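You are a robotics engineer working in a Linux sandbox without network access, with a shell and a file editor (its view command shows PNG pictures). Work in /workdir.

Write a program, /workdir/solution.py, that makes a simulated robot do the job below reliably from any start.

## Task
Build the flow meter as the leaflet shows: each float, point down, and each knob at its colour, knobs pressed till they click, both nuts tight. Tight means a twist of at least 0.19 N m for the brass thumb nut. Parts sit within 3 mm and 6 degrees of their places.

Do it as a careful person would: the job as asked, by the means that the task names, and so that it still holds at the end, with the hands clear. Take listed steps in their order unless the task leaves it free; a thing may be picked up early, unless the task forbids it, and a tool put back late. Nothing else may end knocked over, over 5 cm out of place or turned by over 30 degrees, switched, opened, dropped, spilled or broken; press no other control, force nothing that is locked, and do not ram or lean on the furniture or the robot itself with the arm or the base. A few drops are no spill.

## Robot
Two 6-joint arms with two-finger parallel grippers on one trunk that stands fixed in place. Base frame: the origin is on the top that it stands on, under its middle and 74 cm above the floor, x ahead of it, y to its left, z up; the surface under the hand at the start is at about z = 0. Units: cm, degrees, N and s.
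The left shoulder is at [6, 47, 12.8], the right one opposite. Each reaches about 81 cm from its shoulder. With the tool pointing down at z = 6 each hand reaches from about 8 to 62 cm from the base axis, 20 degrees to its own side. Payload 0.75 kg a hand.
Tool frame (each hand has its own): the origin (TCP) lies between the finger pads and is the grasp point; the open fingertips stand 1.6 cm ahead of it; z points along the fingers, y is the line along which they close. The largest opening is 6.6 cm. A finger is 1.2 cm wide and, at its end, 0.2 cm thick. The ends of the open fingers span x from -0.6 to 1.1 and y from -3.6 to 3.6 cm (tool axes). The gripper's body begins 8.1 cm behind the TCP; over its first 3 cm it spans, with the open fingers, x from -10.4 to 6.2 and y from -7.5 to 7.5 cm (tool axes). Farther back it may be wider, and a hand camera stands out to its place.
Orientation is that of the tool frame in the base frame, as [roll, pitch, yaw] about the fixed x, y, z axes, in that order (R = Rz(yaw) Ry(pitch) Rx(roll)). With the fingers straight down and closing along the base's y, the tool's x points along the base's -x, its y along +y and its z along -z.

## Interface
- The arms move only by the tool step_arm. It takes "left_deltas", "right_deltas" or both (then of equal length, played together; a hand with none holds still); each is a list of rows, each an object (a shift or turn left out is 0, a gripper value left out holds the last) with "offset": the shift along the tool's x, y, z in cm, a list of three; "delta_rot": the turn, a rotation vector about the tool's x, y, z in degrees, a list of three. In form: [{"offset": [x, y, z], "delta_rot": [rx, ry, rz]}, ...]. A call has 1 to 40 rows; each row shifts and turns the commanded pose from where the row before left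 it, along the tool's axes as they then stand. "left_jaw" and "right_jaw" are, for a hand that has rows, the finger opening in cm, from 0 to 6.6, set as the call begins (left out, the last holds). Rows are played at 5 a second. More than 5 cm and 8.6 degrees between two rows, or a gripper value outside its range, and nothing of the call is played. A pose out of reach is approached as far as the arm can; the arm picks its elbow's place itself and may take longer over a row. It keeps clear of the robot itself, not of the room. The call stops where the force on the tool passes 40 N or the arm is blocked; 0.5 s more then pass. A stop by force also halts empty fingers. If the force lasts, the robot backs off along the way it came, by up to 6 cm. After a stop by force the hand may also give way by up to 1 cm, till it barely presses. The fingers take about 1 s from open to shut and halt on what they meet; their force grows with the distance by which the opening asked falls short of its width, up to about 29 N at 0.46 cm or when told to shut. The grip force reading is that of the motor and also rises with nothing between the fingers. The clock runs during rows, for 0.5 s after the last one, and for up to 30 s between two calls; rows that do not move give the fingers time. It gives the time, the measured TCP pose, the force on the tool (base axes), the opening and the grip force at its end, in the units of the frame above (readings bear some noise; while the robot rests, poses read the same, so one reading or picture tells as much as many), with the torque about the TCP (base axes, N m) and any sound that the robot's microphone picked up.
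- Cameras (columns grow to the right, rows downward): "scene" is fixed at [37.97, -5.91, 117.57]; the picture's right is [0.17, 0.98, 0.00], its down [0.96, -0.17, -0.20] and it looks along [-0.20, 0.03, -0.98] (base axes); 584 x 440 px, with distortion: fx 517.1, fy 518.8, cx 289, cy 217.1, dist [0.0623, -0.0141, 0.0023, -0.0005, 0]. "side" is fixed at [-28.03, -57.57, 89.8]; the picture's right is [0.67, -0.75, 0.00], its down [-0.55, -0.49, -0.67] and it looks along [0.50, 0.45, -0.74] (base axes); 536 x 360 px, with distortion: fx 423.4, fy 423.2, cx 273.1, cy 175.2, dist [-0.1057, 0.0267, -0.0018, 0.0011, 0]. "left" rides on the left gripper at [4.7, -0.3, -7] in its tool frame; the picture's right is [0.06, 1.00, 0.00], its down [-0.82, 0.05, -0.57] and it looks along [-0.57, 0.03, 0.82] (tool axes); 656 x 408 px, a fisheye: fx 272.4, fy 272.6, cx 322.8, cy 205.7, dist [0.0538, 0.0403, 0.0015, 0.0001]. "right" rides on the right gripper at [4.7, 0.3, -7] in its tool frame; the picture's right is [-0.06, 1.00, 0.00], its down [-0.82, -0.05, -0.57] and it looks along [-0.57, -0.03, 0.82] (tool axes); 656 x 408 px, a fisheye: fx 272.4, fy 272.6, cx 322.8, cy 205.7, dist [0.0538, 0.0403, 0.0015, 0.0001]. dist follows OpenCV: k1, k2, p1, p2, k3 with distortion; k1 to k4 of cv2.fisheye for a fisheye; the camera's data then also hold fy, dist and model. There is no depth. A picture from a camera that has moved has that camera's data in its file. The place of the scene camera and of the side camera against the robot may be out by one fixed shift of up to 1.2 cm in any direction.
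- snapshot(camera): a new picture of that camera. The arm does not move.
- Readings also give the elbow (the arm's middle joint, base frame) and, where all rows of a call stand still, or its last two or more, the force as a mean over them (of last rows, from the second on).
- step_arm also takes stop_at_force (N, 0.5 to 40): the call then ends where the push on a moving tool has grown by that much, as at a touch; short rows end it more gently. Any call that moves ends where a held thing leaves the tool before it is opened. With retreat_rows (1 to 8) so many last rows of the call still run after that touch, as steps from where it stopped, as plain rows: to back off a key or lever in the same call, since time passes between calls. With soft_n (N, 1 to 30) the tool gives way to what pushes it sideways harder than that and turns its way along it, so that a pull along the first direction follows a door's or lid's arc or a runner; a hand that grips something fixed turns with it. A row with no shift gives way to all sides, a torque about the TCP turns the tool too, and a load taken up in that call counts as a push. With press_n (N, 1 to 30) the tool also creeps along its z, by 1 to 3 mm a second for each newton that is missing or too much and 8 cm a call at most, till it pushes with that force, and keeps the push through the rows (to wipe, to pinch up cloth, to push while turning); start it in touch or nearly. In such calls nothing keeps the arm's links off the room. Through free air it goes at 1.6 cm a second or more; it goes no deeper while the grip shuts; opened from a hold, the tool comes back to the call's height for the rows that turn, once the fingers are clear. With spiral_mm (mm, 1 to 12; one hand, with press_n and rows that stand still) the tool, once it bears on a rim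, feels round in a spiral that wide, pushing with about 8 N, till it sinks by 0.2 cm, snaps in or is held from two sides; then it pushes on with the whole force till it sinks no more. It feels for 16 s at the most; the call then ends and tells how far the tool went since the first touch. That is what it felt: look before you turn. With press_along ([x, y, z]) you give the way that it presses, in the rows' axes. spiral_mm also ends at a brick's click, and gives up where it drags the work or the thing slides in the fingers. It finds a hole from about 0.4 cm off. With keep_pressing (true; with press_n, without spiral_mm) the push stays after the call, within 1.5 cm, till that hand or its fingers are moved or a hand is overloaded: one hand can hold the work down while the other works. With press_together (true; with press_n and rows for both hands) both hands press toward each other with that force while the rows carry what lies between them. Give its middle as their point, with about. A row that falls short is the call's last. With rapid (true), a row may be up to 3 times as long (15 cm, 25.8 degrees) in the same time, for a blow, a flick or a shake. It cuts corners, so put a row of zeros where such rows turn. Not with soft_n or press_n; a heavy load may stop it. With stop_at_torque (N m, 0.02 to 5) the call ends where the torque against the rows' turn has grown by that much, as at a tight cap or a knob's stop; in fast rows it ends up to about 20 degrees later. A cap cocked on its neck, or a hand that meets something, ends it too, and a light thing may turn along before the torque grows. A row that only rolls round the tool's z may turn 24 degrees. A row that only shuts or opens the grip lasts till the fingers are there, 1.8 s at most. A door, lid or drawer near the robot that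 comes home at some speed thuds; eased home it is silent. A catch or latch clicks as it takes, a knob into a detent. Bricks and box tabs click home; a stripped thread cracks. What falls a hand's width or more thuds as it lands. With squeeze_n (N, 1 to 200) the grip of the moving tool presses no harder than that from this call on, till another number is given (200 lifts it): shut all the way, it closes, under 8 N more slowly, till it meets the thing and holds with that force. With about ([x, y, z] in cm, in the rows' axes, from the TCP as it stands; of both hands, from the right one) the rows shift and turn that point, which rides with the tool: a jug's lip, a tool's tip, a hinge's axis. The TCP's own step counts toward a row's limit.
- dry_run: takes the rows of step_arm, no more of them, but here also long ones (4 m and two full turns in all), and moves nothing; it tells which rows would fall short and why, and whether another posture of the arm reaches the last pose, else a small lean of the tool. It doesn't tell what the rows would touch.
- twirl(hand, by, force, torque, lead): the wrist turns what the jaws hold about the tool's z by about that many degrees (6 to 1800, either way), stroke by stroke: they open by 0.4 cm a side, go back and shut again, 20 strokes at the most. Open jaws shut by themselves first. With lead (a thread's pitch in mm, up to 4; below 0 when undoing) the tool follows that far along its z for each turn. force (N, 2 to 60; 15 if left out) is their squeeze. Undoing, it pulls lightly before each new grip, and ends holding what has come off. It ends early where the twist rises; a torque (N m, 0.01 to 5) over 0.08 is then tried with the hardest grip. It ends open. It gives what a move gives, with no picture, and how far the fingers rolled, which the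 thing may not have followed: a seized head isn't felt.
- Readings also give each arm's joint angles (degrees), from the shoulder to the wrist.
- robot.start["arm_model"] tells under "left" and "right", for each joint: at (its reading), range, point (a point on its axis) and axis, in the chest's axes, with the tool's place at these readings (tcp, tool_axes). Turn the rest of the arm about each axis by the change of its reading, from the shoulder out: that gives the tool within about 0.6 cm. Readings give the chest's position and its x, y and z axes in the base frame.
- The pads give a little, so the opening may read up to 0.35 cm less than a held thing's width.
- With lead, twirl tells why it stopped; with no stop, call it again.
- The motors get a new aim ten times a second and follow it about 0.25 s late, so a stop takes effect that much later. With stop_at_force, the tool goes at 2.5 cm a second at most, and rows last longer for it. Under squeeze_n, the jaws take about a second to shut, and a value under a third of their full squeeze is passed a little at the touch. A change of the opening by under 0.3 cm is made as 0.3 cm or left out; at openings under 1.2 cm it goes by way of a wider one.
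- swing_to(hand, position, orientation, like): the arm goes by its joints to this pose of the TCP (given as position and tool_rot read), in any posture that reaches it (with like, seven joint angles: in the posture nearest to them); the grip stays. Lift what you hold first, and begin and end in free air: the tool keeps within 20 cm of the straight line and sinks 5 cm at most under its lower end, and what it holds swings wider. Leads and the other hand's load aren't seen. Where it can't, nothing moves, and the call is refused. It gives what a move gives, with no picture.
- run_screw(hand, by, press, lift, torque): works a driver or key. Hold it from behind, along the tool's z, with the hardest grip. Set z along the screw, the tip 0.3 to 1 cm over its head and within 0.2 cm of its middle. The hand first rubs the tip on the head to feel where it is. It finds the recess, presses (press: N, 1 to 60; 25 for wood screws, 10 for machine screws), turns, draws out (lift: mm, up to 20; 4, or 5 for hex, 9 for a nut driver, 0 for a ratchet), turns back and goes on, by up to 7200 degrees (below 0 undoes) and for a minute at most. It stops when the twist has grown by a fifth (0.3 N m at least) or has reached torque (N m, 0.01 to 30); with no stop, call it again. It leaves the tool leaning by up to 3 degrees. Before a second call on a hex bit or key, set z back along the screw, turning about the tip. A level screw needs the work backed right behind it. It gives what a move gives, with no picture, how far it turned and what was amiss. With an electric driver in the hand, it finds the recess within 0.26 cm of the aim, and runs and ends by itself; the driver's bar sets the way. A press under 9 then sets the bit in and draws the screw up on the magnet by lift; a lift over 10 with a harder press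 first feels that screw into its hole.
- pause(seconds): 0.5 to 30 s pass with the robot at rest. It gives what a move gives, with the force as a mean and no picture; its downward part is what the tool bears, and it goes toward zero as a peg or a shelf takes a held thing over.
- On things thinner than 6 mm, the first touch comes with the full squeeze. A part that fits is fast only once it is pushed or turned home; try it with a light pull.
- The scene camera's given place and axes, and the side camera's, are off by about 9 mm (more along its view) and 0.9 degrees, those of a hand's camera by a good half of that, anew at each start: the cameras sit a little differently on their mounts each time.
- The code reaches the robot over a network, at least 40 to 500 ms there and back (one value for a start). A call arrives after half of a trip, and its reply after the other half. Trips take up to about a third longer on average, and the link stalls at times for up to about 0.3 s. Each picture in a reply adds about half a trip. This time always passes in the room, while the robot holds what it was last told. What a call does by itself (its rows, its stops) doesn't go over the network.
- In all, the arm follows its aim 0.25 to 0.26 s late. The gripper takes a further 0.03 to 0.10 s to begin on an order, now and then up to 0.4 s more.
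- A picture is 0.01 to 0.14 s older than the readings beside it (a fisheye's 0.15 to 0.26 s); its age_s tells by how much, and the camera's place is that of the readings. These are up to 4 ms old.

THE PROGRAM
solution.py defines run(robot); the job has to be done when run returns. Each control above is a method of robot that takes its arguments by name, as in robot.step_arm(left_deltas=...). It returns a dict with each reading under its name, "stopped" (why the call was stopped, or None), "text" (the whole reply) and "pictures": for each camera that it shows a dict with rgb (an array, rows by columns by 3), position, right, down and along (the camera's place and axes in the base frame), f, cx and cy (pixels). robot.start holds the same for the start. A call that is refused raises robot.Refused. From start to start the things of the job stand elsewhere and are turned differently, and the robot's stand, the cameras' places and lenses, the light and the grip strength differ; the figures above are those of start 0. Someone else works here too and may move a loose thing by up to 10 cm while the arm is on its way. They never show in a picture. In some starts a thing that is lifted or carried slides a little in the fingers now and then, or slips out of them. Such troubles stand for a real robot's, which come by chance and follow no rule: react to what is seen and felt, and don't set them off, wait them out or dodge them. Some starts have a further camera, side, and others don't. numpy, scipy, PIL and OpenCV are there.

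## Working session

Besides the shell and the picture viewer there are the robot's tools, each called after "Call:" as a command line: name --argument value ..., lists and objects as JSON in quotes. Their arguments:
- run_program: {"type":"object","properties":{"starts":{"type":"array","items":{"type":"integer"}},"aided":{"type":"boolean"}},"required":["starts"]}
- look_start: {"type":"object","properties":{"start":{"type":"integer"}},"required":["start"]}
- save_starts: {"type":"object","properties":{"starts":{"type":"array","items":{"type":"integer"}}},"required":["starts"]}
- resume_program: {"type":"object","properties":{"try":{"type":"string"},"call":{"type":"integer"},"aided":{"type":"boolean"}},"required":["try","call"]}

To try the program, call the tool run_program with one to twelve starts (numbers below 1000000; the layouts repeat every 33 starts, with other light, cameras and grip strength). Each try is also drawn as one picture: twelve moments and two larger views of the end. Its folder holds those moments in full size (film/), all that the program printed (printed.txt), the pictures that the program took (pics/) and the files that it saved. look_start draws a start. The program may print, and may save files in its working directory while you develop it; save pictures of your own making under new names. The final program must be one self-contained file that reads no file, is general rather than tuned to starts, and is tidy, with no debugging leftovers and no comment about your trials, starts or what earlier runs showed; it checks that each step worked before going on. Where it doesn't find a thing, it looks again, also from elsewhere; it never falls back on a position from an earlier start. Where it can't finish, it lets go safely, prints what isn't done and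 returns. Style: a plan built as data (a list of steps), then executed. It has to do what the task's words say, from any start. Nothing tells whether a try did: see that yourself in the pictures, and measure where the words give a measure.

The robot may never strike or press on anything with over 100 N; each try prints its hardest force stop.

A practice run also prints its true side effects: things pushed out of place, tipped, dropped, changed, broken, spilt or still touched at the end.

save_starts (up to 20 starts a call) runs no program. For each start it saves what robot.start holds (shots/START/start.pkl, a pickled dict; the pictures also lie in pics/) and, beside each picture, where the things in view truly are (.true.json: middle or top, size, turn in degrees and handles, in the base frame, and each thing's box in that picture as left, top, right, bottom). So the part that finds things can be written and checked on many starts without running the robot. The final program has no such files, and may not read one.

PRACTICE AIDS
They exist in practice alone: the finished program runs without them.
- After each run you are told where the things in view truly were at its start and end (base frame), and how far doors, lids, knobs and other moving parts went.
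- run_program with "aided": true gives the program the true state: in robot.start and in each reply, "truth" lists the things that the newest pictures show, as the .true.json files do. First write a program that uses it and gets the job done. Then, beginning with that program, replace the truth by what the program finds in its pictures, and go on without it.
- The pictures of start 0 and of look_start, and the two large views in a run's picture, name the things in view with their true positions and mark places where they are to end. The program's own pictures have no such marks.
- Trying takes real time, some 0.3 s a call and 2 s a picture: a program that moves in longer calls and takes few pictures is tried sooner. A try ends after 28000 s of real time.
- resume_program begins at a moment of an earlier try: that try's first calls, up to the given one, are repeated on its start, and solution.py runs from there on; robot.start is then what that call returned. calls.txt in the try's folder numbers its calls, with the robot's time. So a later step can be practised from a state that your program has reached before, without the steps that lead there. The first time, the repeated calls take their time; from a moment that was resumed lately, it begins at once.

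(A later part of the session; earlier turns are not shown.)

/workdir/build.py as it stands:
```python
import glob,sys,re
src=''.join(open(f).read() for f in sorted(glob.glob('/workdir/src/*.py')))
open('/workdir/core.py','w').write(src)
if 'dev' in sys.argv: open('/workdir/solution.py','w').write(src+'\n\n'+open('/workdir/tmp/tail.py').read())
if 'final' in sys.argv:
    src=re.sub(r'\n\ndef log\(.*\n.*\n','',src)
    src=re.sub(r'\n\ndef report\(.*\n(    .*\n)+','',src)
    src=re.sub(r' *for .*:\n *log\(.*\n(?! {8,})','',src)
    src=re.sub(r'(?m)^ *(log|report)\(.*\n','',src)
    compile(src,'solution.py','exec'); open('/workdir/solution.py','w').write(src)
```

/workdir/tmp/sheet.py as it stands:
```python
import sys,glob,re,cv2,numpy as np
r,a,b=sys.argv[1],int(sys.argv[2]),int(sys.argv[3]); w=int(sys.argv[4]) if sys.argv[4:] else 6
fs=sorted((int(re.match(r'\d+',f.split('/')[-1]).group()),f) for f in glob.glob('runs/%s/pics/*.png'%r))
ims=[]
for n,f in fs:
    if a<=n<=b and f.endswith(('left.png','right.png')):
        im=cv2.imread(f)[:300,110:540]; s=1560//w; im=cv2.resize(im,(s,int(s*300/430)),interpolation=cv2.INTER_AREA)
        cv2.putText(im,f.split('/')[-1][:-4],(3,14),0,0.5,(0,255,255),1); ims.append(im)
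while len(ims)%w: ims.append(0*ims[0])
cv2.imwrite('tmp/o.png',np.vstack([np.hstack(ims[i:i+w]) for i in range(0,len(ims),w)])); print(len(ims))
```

View /workdir/tmp/o.png

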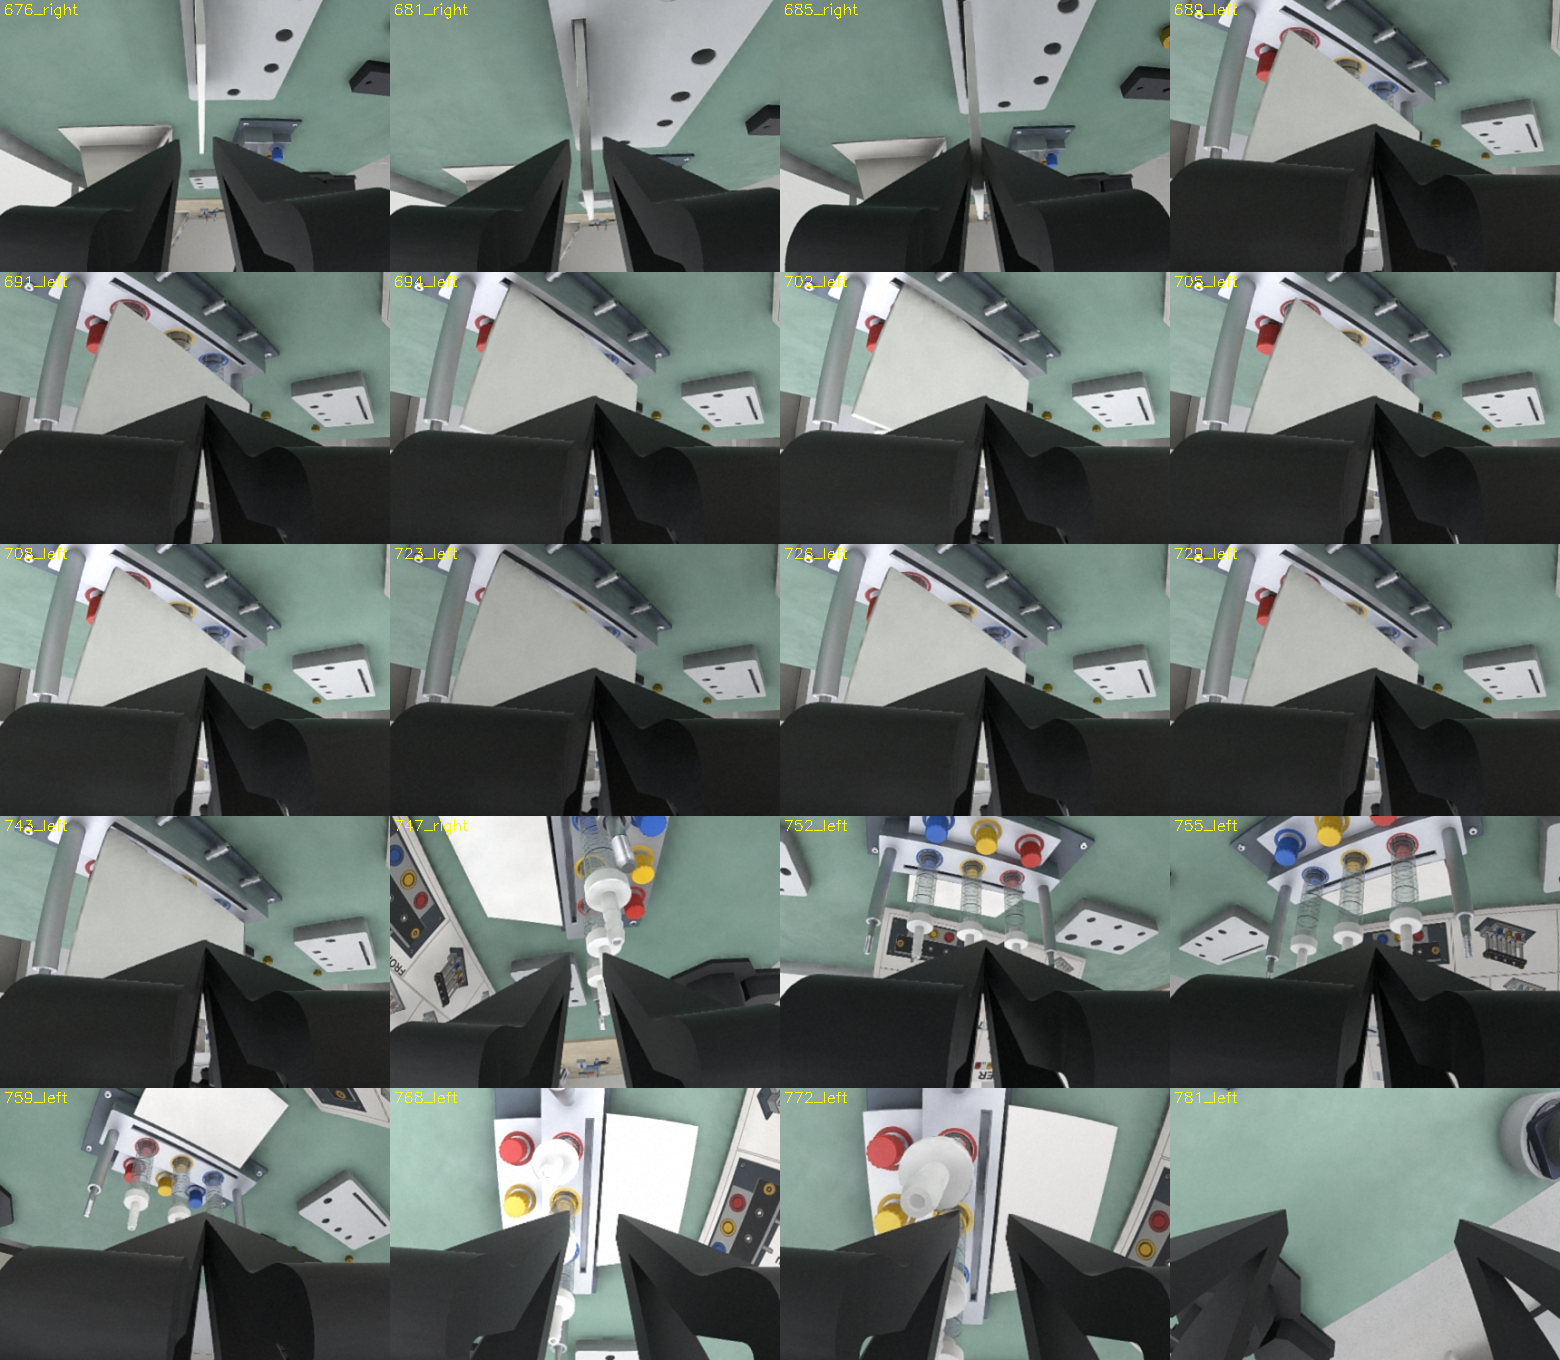

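```bash
cd /workdir && python3 - <<'E'
import cv2,numpy as np
ims=[]
for n in (694,702,708,723,729,743):
    im=cv2.resize(cv2.imread('runs/049_start425/pics/%d_left.png'%n)[0:180,150:430],None,fx=2.8,fy=2.8,interpolation=cv2.INTER_CUBIC); cv2.putText(im,str(n),(5,20),0,.7,(0,0,255),2); ims.append(im)
cv2.imwrite('tmp/a.png',np.vstack([np.hstack(ims[i:i+2]) for i in (0,2,4)]))
E
python3 tmp/sheet.py 049_start432 783 875 4; sed -n 735,830p runs/049_start432/calls.txt | tr '\n' ';'
```

```text
12
735 1159.1 s step_arm;736 1160.2 s pause;737 1160.2 s snapshot;738 1164.7 s step_arm;739 1172.7 s step_arm;740 1173.7 s pause;741 1173.8 s snapshot;742 1174.9 s pause;743 1175.0 s snapshot;744 1176.8 s step_arm;745 1177.8 s pause;746 1177.9 s snapshot;747 1179.2 s step_arm;748 1180.4 s step_arm;749 1181.5 s step_arm;750 1182.9 s step_arm;751 1184.1 s step_arm;752 1185.3 s step_arm;753 1186.4 s step_arm;754 1187.6 s step_arm;755 1189.4 s step_arm;756 1190.6 s step_arm;757 1191.8 s step_arm;758 1193.0 s step_arm;759 1194.1 s pause;760 1194.1 s snapshot;761 1195.5 s step_arm;762 1196.5 s pause;763 1196.6 s snapshot;764 1199.3 s step_arm;765 1200.4 s pause;766 1200.4 s snapshot;767 1201.7 s step_arm;768 1202.9 s step_arm;769 1204.1 s step_arm;770 1205.2 s step_arm;771 1206.5 s step_arm;772 1207.7 s step_arm;773 1208.9 s step_arm;774 1210.0 s step_arm;775 1211.6 s step_arm;776 1212.8 s step_arm;777 1214.0 s step_arm;778 1215.1 s step_arm;779 1216.2 s pause;780 1216.2 s snapshot;781 1217.4 s pause;782 1218.2 s step_arm;783 1219.3 s pause;784 1220.5 s step_arm;785 1221.5 s pause;786 1222.3 s step_arm;787 1223.3 s pause;788 1224.4 s pause;789 1225.3 s step_arm;790 1226.3 s pause;791 1227.4 s pause;792 1228.2 s step_arm;793 1229.2 s pause;794 1230.3 s pause;795 1231.1 s step_arm;796 1232.2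 s pause;797 1233.2 s pause;798 1234.0 s step_arm;799 1235.0 s pause;800 1236.1 s pause;801 1236.9 s step_arm;802 1238.0 s pause;803 1239.0 s pause;804 1239.8 s step_arm;805 1240.8 s pause;806 1241.6 s step_arm;807 1249.4 s step_arm;808 1250.5 s pause;809 1251.3 s step_arm;810 1252.3 s pause;811 1258.9 s step_arm;812 1260.0 s pause;813 1260.1 s snapshot;814 1261.7 s step_arm;815 1262.7 s pause;816 1262.8 s snapshot;817 1264.0 s step_arm;818 1265.2 s step_arm;819 1266.2 s step_arm;820 1267.3 s step_arm;821 1268.3 s step_arm;822 1269.9 s step_arm;823 1270.7 s step_arm;824 1278.1 s step_arm;
```

View /workdir/tmp/a.png

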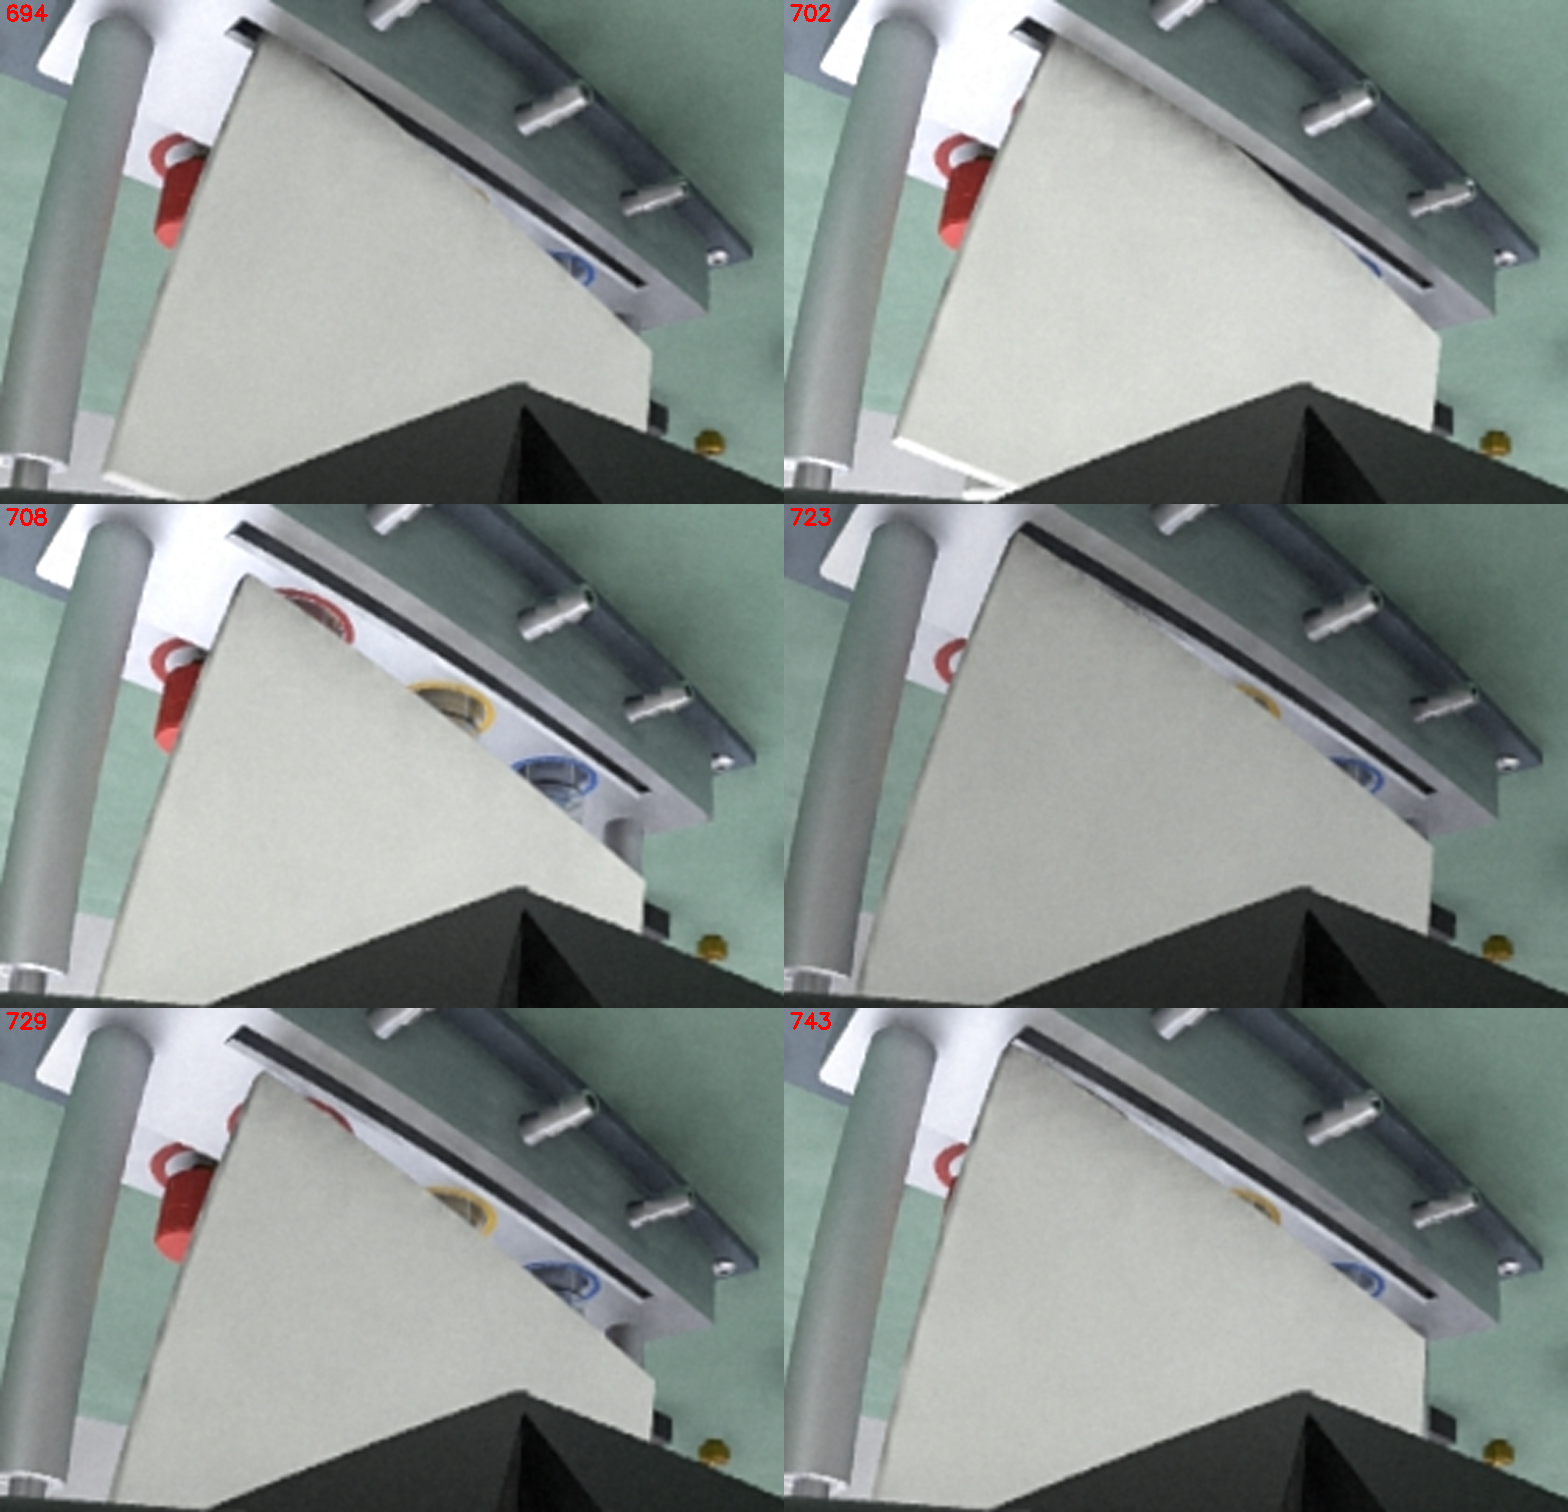

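View /workdir/tmp/o.png

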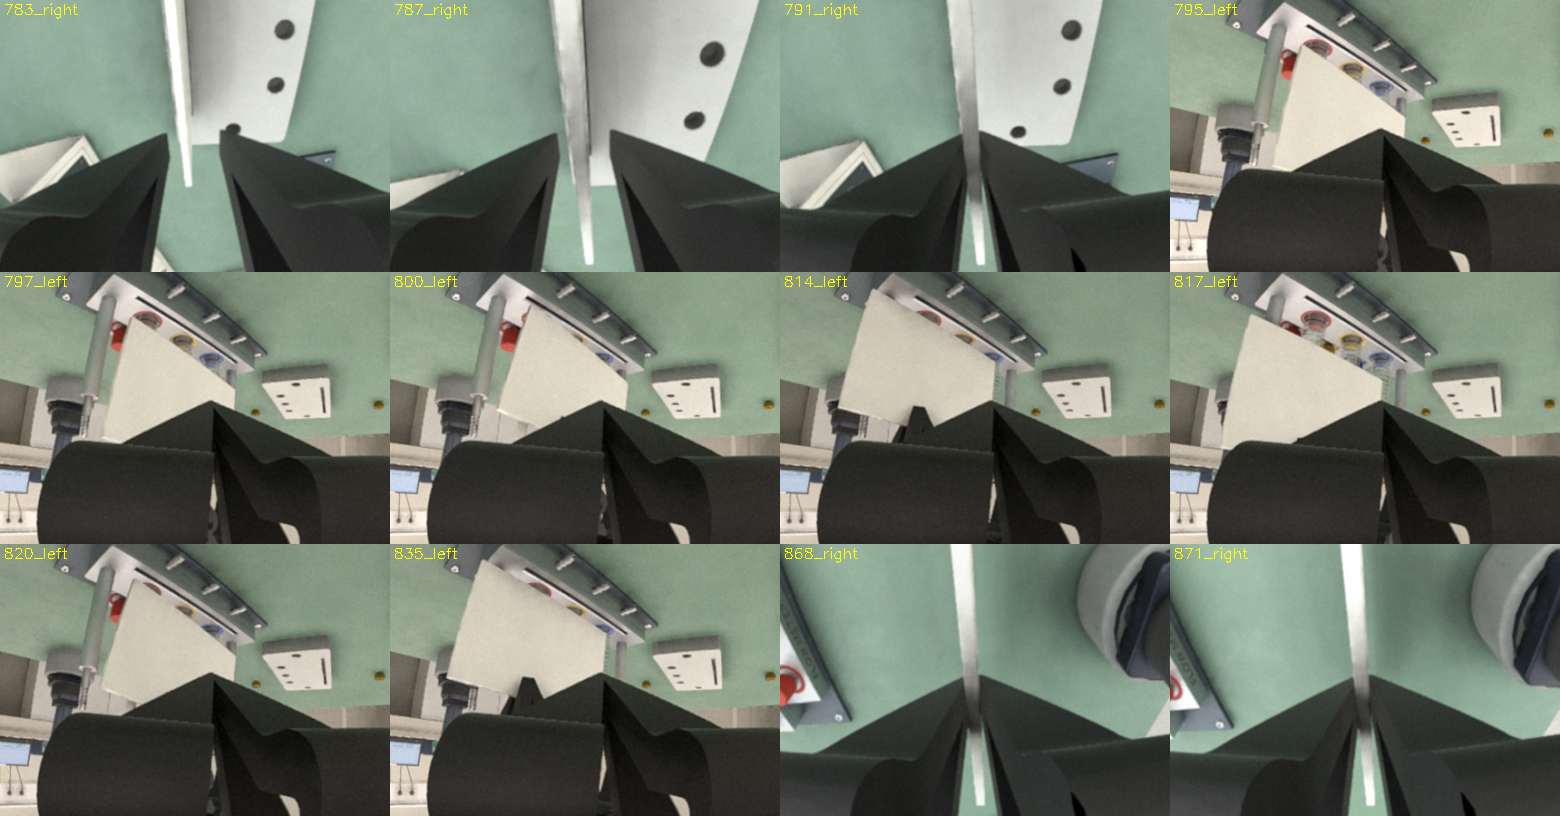

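```bash
cd /workdir && cat tmp/tail.py; cat devlib.py; cat tmp/st.py; sed -n '/^def sight_plate/,/^def leans_back/p' src/8*.py | grep -n "log("; grep -n "JOINT_LOW\b.*=\|^UPPER_ARM\|^FOREARM\|^SLACK\|^STIFFNESS" solution.py; python3 build.py dev
```

```text
import sys, time; sys.path.insert(0,'/workdir')
import devlib
np.set_printoptions(precision=2,suppress=True,linewidth=200)
_run,_carry_out=run,carry_out
def run(robot):
    devlib.dev_run(globals(),robot)
"""dev only: records all robot calls so that a run can be looked into afterwards"""
import pickle, traceback, sys, time, numpy as np
class Recorder:
    def __init__(s,robot):
        s._r=robot; s.start=robot.start; s.Refused=robot.Refused; s.n=0; s._f=open('calls.pkl','wb'); pickle.dump(robot.start,s._f); s.last=robot.start; s.base=0; s.truth=robot.start.get('truth')
    def __getattr__(s,name):
        def call(**kw):
            s.n+=1
            try: r=getattr(s._r,name)(**kw)
            except s.Refused as e: pickle.dump((name,kw,str(e)),s._f); s._f.flush(); raise
            pickle.dump((name,kw,r),s._f); s._f.flush(); s.last=r if 'time_s' in r else s.last; s.truth=r.get('truth'); return r
        return call
    def __reduce__(s): return (type(None),())
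def load(path):
    f=open(path+'/calls.pkl','rb'); st=pickle.load(f); out=[]
    while True:
        try: out.append(pickle.load(f))
        except (EOFError,pickle.UnpicklingError): return st,out
class Replay:
    class Refused(Exception): pass
    class End(BaseException): pass
    def __init__(s,path,stop=None): s.start,s.calls=load(path); s.n=0; s.stop=stop or len(s.calls); s.last=s.start
    def __getattr__(s,name):
        def call(**kw):
            if s.n>=s.stop: raise s.End()
            nm,k,r=s.calls[s.n]; s.n+=1
            if nm!=name: raise s.End(f'diverged at {s.n}: {name} for {nm}')
            if isinstance(r,str): raise s.Refused(r)
            s.last=r; return r
        return call
    def __reduce__(s): return (type(None),())
def guarded(f,*a):
    try: return f(*a)
    except Exception:
        t=traceback.format_exc(); open('error.txt','w').write(t); print('CRASH',' | '.join(l.strip() for l in t.splitlines()[-7:] if not set(l.strip())<=set('^~ ')))
def save_state(bench,extra=None):
    import core
    r=bench.robot; n=r.n+getattr(r,'base',0); t=r.last['time_s']
    names={id(v):v.name for v in shapes_of(core)}
    class P(pickle.Pickler):
        def persistent_id(s,o): return names.get(id(o))
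    with open('state_%.1f.pkl'%t,'wb') as f: P(f).dump((bench,extra,n))
    print('[state call %d t %.0f]'%(n,t))
def shapes_of(core):
    L=[v for v in vars(core).values() if isinstance(v,core.Shape)]
    return L+list(core.KNOBS.values())+list(core.FLOATS.values())
def read_state(path,robot=None):
    import core
    names={v.name:v for v in shapes_of(core)}
    class U(pickle.Unpickler):
        def persistent_load(s,k): return names[k]
    bench,extra,n=U(open(path,'rb')).load(); bench.robot=robot
    for a in bench.arms: a.robot=robot
    if robot is not None: robot.base=n
    return bench,extra
def resume_state(robot):
    import glob,os,re
    t=robot.start['time_s']
    if t<1: return None
    k=re.search(r'start(\d+)',os.getcwd()).group(1); best=None
    for f in sorted(glob.glob('/workdir/runs/*_start%s/state_*.pkl'%k)):
        if abs(float(f.split('state_')[1][:-4])-t)<1.5:
            b,e=read_state(f,robot); d=max(np.abs(np.array(robot.start[a.side+'_position'])-a.reading[:3,3]).max() for a in b.arms)
            if best is None or d<=best[0]: best=(d,f)
    print('resumed',best); b,e=read_state(best[1],robot)
    for a in b.arms: a.read(robot.start)
    return b,e

def dev_run(G,robot):
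    """runs the program of globals G with a recorder, a log file with the truth beside estimates, and saved states"""
    import types,os,re,glob
    rec=Recorder(robot); f=open('log.txt','w'); B=[]; t0=time.time(); ns=types.SimpleNamespace(**G)
    def log(text,part=None,where=None):
        if part is not None and B and B[0].meter is not None:
            m=B[0].meter.pose[:3,3]; off=m-np.array([round((m[0]-2)/5)*5+2,round(m[1]/5)*5,0]); c=G['apply'](where,part.shape.middle)-off*[1,1,0]
            w=part.shape.name.split(); T=[t for t in rec.truth or [] if all(x in t['name'] for x in w) and 'holder' not in t['name']]
            if T:
                t=min(T,key=lambda t:np.linalg.norm(c-t['centre'])); text+=' | err %s tilt %.0f/%s'%(np.round(c-t['centre'],2),G['tilt_of'](where),t.get('tilt'))
        f.write('%4d %5.0f %s\n'%(rec.n+rec.base,rec.last['time_s'],text)); f.flush()
    G['log']=log
    names={v.name:v for v in shapes_of(ns)}; ids={id(v):k for k,v in names.items()}
    class P(pickle.Pickler):
        def persistent_id(s,o): return ids.get(id(o))
        def reducer_override(s,o):
            if isinstance(o,type) and G.get(o.__name__) is o: return (_cls,(o.__name__,))
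            return NotImplemented
    class U(pickle.Unpickler):
        def persistent_load(s,k): return names[k]
    _G.update(G)
    def carry_out(bench,step):
        k=[i for i,s in enumerate(G['PLAN']) if s is step][0]
        with open('state_%.1f.pkl'%rec.last['time_s'],'wb') as g: P(g).dump((bench,k,rec.n+rec.base))
        log('STEP %d real %.0f'%(k,time.time()-t0)); G['_carry_out'](bench,step)
    G['carry_out']=carry_out
    init=G['Bench'].__init__
    def init2(s,r): init(s,r); B.append(s)
    G['Bench'].__init__=init2
    def go():
        if robot.start['time_s']<1: return G['_run'](rec)
        k=re.search(r'start(\d+)',os.getcwd()).group(1); best=None
        for p in sorted(glob.glob('/workdir/runs/*_start%s/state_*.pkl'%k)):
            if abs(float(p.split('state_')[1][:-4])-robot.start['time_s'])<4:
                try: b,e,n=U(open(p,'rb')).load()
                except Exception: continue
                d=max(np.abs(np.array(robot.start[a.side+'_position'])-a.reading[:3,3]).max() for a in b.arms)
                if best is None or d<=best[0]: best=(d,p,b,e,n)
        d,p,b,e,rec.base=best; print('resumed',round(d,2),p[-30:]); b.robot=rec; B.append(b)
        for a in b.arms: a.robot=rec; a.read(robot.start)
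        if 'dev_main' in G: return G['dev_main'](b,e)
        for step in G['PLAN'][e:G.get('LAST',99)]: carry_out(b,step)
        [G["withdraw"](b,a) for a in b.arms]
    guarded(go); log('END real %.0f'%(time.time()-t0))
_G={}
def _cls(name): return _G[name]
def load_state(path):
    import core; _G.update(vars(core)); names={v.name:v for v in shapes_of(core)}
    class U(pickle.Unpickler):
        def persistent_load(s,k): return names[k]
    return U(open(path,'rb')).load()
import sys,re
run,k=sys.argv[1],int(sys.argv[2]); n=int(sys.argv[3]) if len(sys.argv)>3 else 99; on=False; c=0; prev=None
for l in open('/workdir/runs/%s/log.txt'%run):
    if 'STEP' in l: on=('STEP %d '%k) in l; continue
    if on and 'stock' not in l:
        key=(l.split()[0],l.split()[2])
        if key==prev and key[1]=='load' and len(sys.argv)<5: continue
        prev=key; l=re.sub(r'\s+',' ',l).replace('[ ','[').replace(' ]',']'); l=l.split(' ',3); print(l[1] if l[0]=='' else l[0],*(l[3:] if l[0]=='' else l[2:])); c+=1
        if c>=n: break
9:    log(f"  plate {found.support:.2f}/{found.count:.0f} {twist_of(inverse(guess) @ found.pose)}", arm.load.part, inverse(skew) @ found.pose)
32:        log(f"  settled {left_corner(bench, arm)}")
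34:        log(f"  plunged {left_corner(bench, arm)}")
38:            log(f"  drawn {left_corner(bench, arm)}")
41:        log(f"  seen {left_corner(bench, arm)}")
120:UPPER_ARM, FOREARM, HAND = np.array([6.0, 0.0, 30.0]), 30.0, 20.0
121:JOINT_LOW = np.array([-165, -95, 22, -110, 14, -170.0])
123:SLACK = np.array([0.2, 0.5, 0.3, 0.12, 0.17, 0.22])  # how far friction holds each joint behind its aim
124:STIFFNESS = np.array([43, 265, 227, 10.4, 37, 10.4])  # N m for each radian
183:        return np.nan_to_num(np.minimum(q - JOINT_LOW, JOINT_HIGH - q).min(-1), nan=-99)
```

Call:
run_program --starts '[425,432]' --aided true

```text
start 425: the program ran to its end; ended at 1398 s after 885 calls; force stops 0; side effects: none; picture: runs/051_start425/film.png
truly, at the start (base frame, cm): flow tube middle [41.0, 46.5, 5.1], turned -85.0 degrees; red float middle [26.6, 43.6, 1.1], turned -147.0 degrees; outlet stopper middle [21.7, 19.0, 2.3], turned 9.0 degrees; flow tube middle [41.5, 41.0, 5.1], turned -85.0 degrees; yellow float middle [24.4, 36.3, 1.1], turned 62.0 degrees; outlet stopper middle [14.0, -0.9, 1.1], turned 2.0 degrees; flow tube middle [42.0, 35.5, 5.1], turned -85.0 degrees; blue float middle [25.8, 54.1, 1.1], turned -162.0 degrees; outlet stopper middle [32.5, 1.2, 2.3], turned 40.0 degrees; spacer sleeve middle [38.3, -7.1, 4.9], turned -88.0 degrees; spacer sleeve middle [38.8, -24.7, 4.9], turned -88.0 degrees; backing plate middle [42.3, -15.8, 5.3], turned -88.0 degrees; head bar middle [13.9, -10.1, 0.8], turned 1.0 degrees; red valve knob middle [4.0, 31.3, 0.9], turned -99.0 degrees; yellow valve knob middle [29.4, 49.9, 0.9], turned 20.0 degrees; blue valve knob middle [20.9, 34.2, 0.9], turned -137.0 degrees
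truly, at the end (base frame, cm): flow tube middle [32.0, 15.0, 6.5], turned -135.0 degrees; red float middle [31.9, 19.6, 3.1], turned 175.0 degrees; outlet stopper middle [32.0, 19.6, 12.4], turned 24.0 degrees; flow tube middle [32.0, 19.6, 6.5], turned -121.0 degrees; yellow float middle [32.1, 14.9, 3.1], turned 61.0 degrees; outlet stopper middle [32.0, 10.4, 12.4], turned -126.0 degrees; flow tube middle [32.0, 10.4, 6.5], turned -120.0 degrees; blue float middle [31.9, 10.4, 3.1], turned 148.0 degrees; outlet stopper middle [32.0, 15.0, 12.4], turned 84.0 degrees; spacer sleeve middle [32.0, 23.6, 7.7], turned -68.0 degrees; spacer sleeve middle [32.0, 6.4, 7.7], turned -53.0 degrees; backing plate middle [33.8, 15.0, 7.1], turned -90.0 degrees; head bar middle [32.0, 15.0, 12.7], turned -90.0 degrees; red valve knob middle [27.8, 19.6, 3.8], turned -159.0 degrees; yellow valve knob middle [27.8, 15.0, 3.8], turned -11.0 degrees; blue valve knob middle [27.8, 10.4, 3.8], turned -122.0 degrees

start 432: the program ran to its end; ended at 1564 s after 998 calls; force stops 0; side effects: none; picture: runs/051_start432/film.png
truly, at the start (base frame, cm): flow tube middle [40.8, 34.9, 5.1], turned -76.0 degrees; red float middle [26.4, 25.4, 1.1], turned -14.0 degrees; outlet stopper middle [18.6, -40.6, 1.1], turned 156.0 degrees; flow tube middle [42.2, 29.6, 5.1], turned -76.0 degrees; yellow float middle [30.6, 16.2, 1.1], turned -141.0 degrees; outlet stopper middle [32.0, -51.0, 2.3], turned -32.0 degrees; flow tube middle [43.6, 24.3, 5.1], turned -76.0 degrees; blue float middle [26.3, 33.8, 1.1], turned -157.0 degrees; outlet stopper middle [19.7, -11.1, 2.3], turned 77.0 degrees; spacer sleeve middle [36.9, -18.8, 4.9], turned -101.0 degrees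; spacer sleeve middle [33.4, -36.0, 4.9], turned -101.0 degrees; backing plate middle [38.9, -28.2, 5.3], turned -101.0 degrees; head bar middle [7.6, -22.6, 0.8], turned -58.0 degrees; red valve knob middle [15.3, 4.9, 0.9], turned 4.0 degrees; yellow valve knob middle [1.7, 20.6, 0.9], turned -93.0 degrees; blue valve knob middle [24.2, 14.4, 0.9], turned 134.0 degrees
truly, at the end (base frame, cm): flow tube middle [32.0, 0.0, 6.5], turned -120.0 degrees; outlet stopper middle [32.0, -4.6, 12.4], turned -117.0 degrees; flow tube middle [32.0, -4.6, 6.5], turned -105.0 degrees; yellow float middle [32.0, 0.1, 3.1], turned -165.0 degrees; outlet stopper middle [32.0, 0.0, 12.4], turned 43.0 degrees; flow tube middle [32.0, 4.6, 6.5], turned -105.0 degrees; blue float middle [32.0, -4.5, 3.1], turned -174.0 degrees; outlet stopper middle [32.0, 4.6, 12.4], turned 91.0 degrees; spacer sleeve middle [32.0, -8.6, 7.7], turned -95.0 degrees; spacer sleeve middle [32.0, 8.6, 7.7], turned -55.0 degrees; backing plate middle [33.8, 0.1, 7.1], turned -90.0 degrees; head bar middle [32.0, 0.0, 12.7], turned -90.0 degrees; red valve knob middle [27.8, 4.6, 3.8], turned -98.0 degrees; yellow valve knob middle [27.8, 0.0, 3.8], turned -18.0 degrees; blue valve knob middle [27.8, -4.6, 3.8], turned -166.0 degrees; brass thumb nut middle [32.0, -8.6, 14.2], turned 173.0 degrees
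red knob: the red knob is not where it was
stopper: the right arm stopped: out of reach
```

```bash
cd /workdir && cp tmp/final_v3.py solution.py; python3 tmp/st.py 051_start425 14; echo; python3 tmp/st.py 051_start432 14; grep -h "END\|STEP 14\|STEP 15" runs/051_*/log.txt; ls -d runs/05* runs/048*
```

```text
557 backing plate right cost 17.7 final True lean 43 34 at [42.36 -16. 5.33] opening 1.3 
561 rack 0.96/80 [-0.18 0.02 0.04 0.03 0. -0.62] 
561 backing plate 0.95/65 [0. 0. 0. -0.13 0.05 -0.02] 
566 rack 0.92/95 [0.06 -0.04 0.04 0.02 0.02 -0.12] 
566 backing plate 0.89/78 [0.01 0. 0.01 -0.22 -0.12 0.03] 
567 grip off [-0.04 -0.04 0.08 -0.32 -0.02 0.15] width 0.3 force 30.9 
572 witness 237 [-19.32 28.22 81.99 -43.85 95.42 121.36] ray [11.1 11.82 11.14] 
574 meter 0.86/81 [-0. -0.04 -0.02 0.11 0.06 0.05] 
576 plate 0.88/61 [0.01 0.04 0.07 0.26 -0.01 -0.08] | err [-0. 0.02 0.13] tilt 10/10 
579 plate 0.84/63 [-0.07 -0.04 -0.03 -0.03 0.17 0.03] | err [0.04 -0.01 0.17] tilt 9/9 
586 settled [1.66 6.53 3.71] 
587 plunged [1.67 6.72 3.01] 
588 drawn [1.66 6.71 2.7] 
589 drawn [1.63 6.72 2.48] 
590 drawn [1.65 6.81 2.48] 
592 plate 0.78/55 [0.06 -0.01 -0.05 0.1 -0.04 -0.12] | err [0.03 -0.11 0.07] tilt 10/10 
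592 seen [1.7 6.82 2.43] 
596 seat 0.91/58 [0.02 0.07 0.06 -0.01 0.2 0.17] | err [-0.03 0.05 0.08] tilt 0/0 

675 backing plate right cost 3.7 final True lean 5 4 at [38.73 -28.3 5.28] opening 1.8 
678 rack 0.93/76 [-0.01 -0.03 0.02 -0.01 0.01 0.27] 
678 backing plate 0.72/75 [-0.02 0.02 0. -0.12 0.35 -0.13] 
682 rack 0.89/67 [-0. 0.01 0.03 -0.01 0.01 -0.04] 
682 backing plate 0.76/79 [0.04 0. 0.01 0.18 -0.3 -0.06] 
683 grip off [0.08 0.05 0.11 -0.06 -0.33 0.11] width 0.3 force 32.5 
688 witness 107 [-30.14 45.59 45.01 -48.55 101.57 100.26] ray [14.85 14.97 13.88] 
690 meter 0.83/89 [0. -0.03 -0. 0.01 0.02 0.07] 
692 plate 0.71/56 [-0.07 -0.61 -0.28 -4.24 0.2 -0.11] | err [-0.02 -0.06 0.13] tilt 14/13 
695 plate 0.78/70 [-0.03 -0.01 -0.06 -0.07 0. -0.08] | err [-0. -0.02 0.07] tilt 9/9 
702 settled [1.75 6.57 3.65] 
703 plunged [1.74 6.51 2.48] 
704 drawn [1.58 6.83 2.42] 
705 drawn [1.59 6.87 2.41] 
706 drawn [1.61 6.86 2.41] 
708 plate 0.75/63 [0.01 -0.01 -0. 0.11 -0.06 -0.03] | err [-0.07 -0.06 0.05] tilt 9/9 
708 seen [1.66 6.85 2.42] 
712 seat 0.72/49 [-0.05 -0.08 0.26 -0.56 0.53 -0.04] | err [-0.08 -0.13 0.29] tilt 1/0 
 556   860 STEP 14 real 790
 596   926 STEP 15 real 856
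 885  1398 END real 1282
 674  1085 STEP 14 real 972
 712  1139 STEP 15 real 1025
 998  1564 END real 1428
runs/051_start425
runs/051_start432ls: cannot access 'runs/048*': No such file or directory
```

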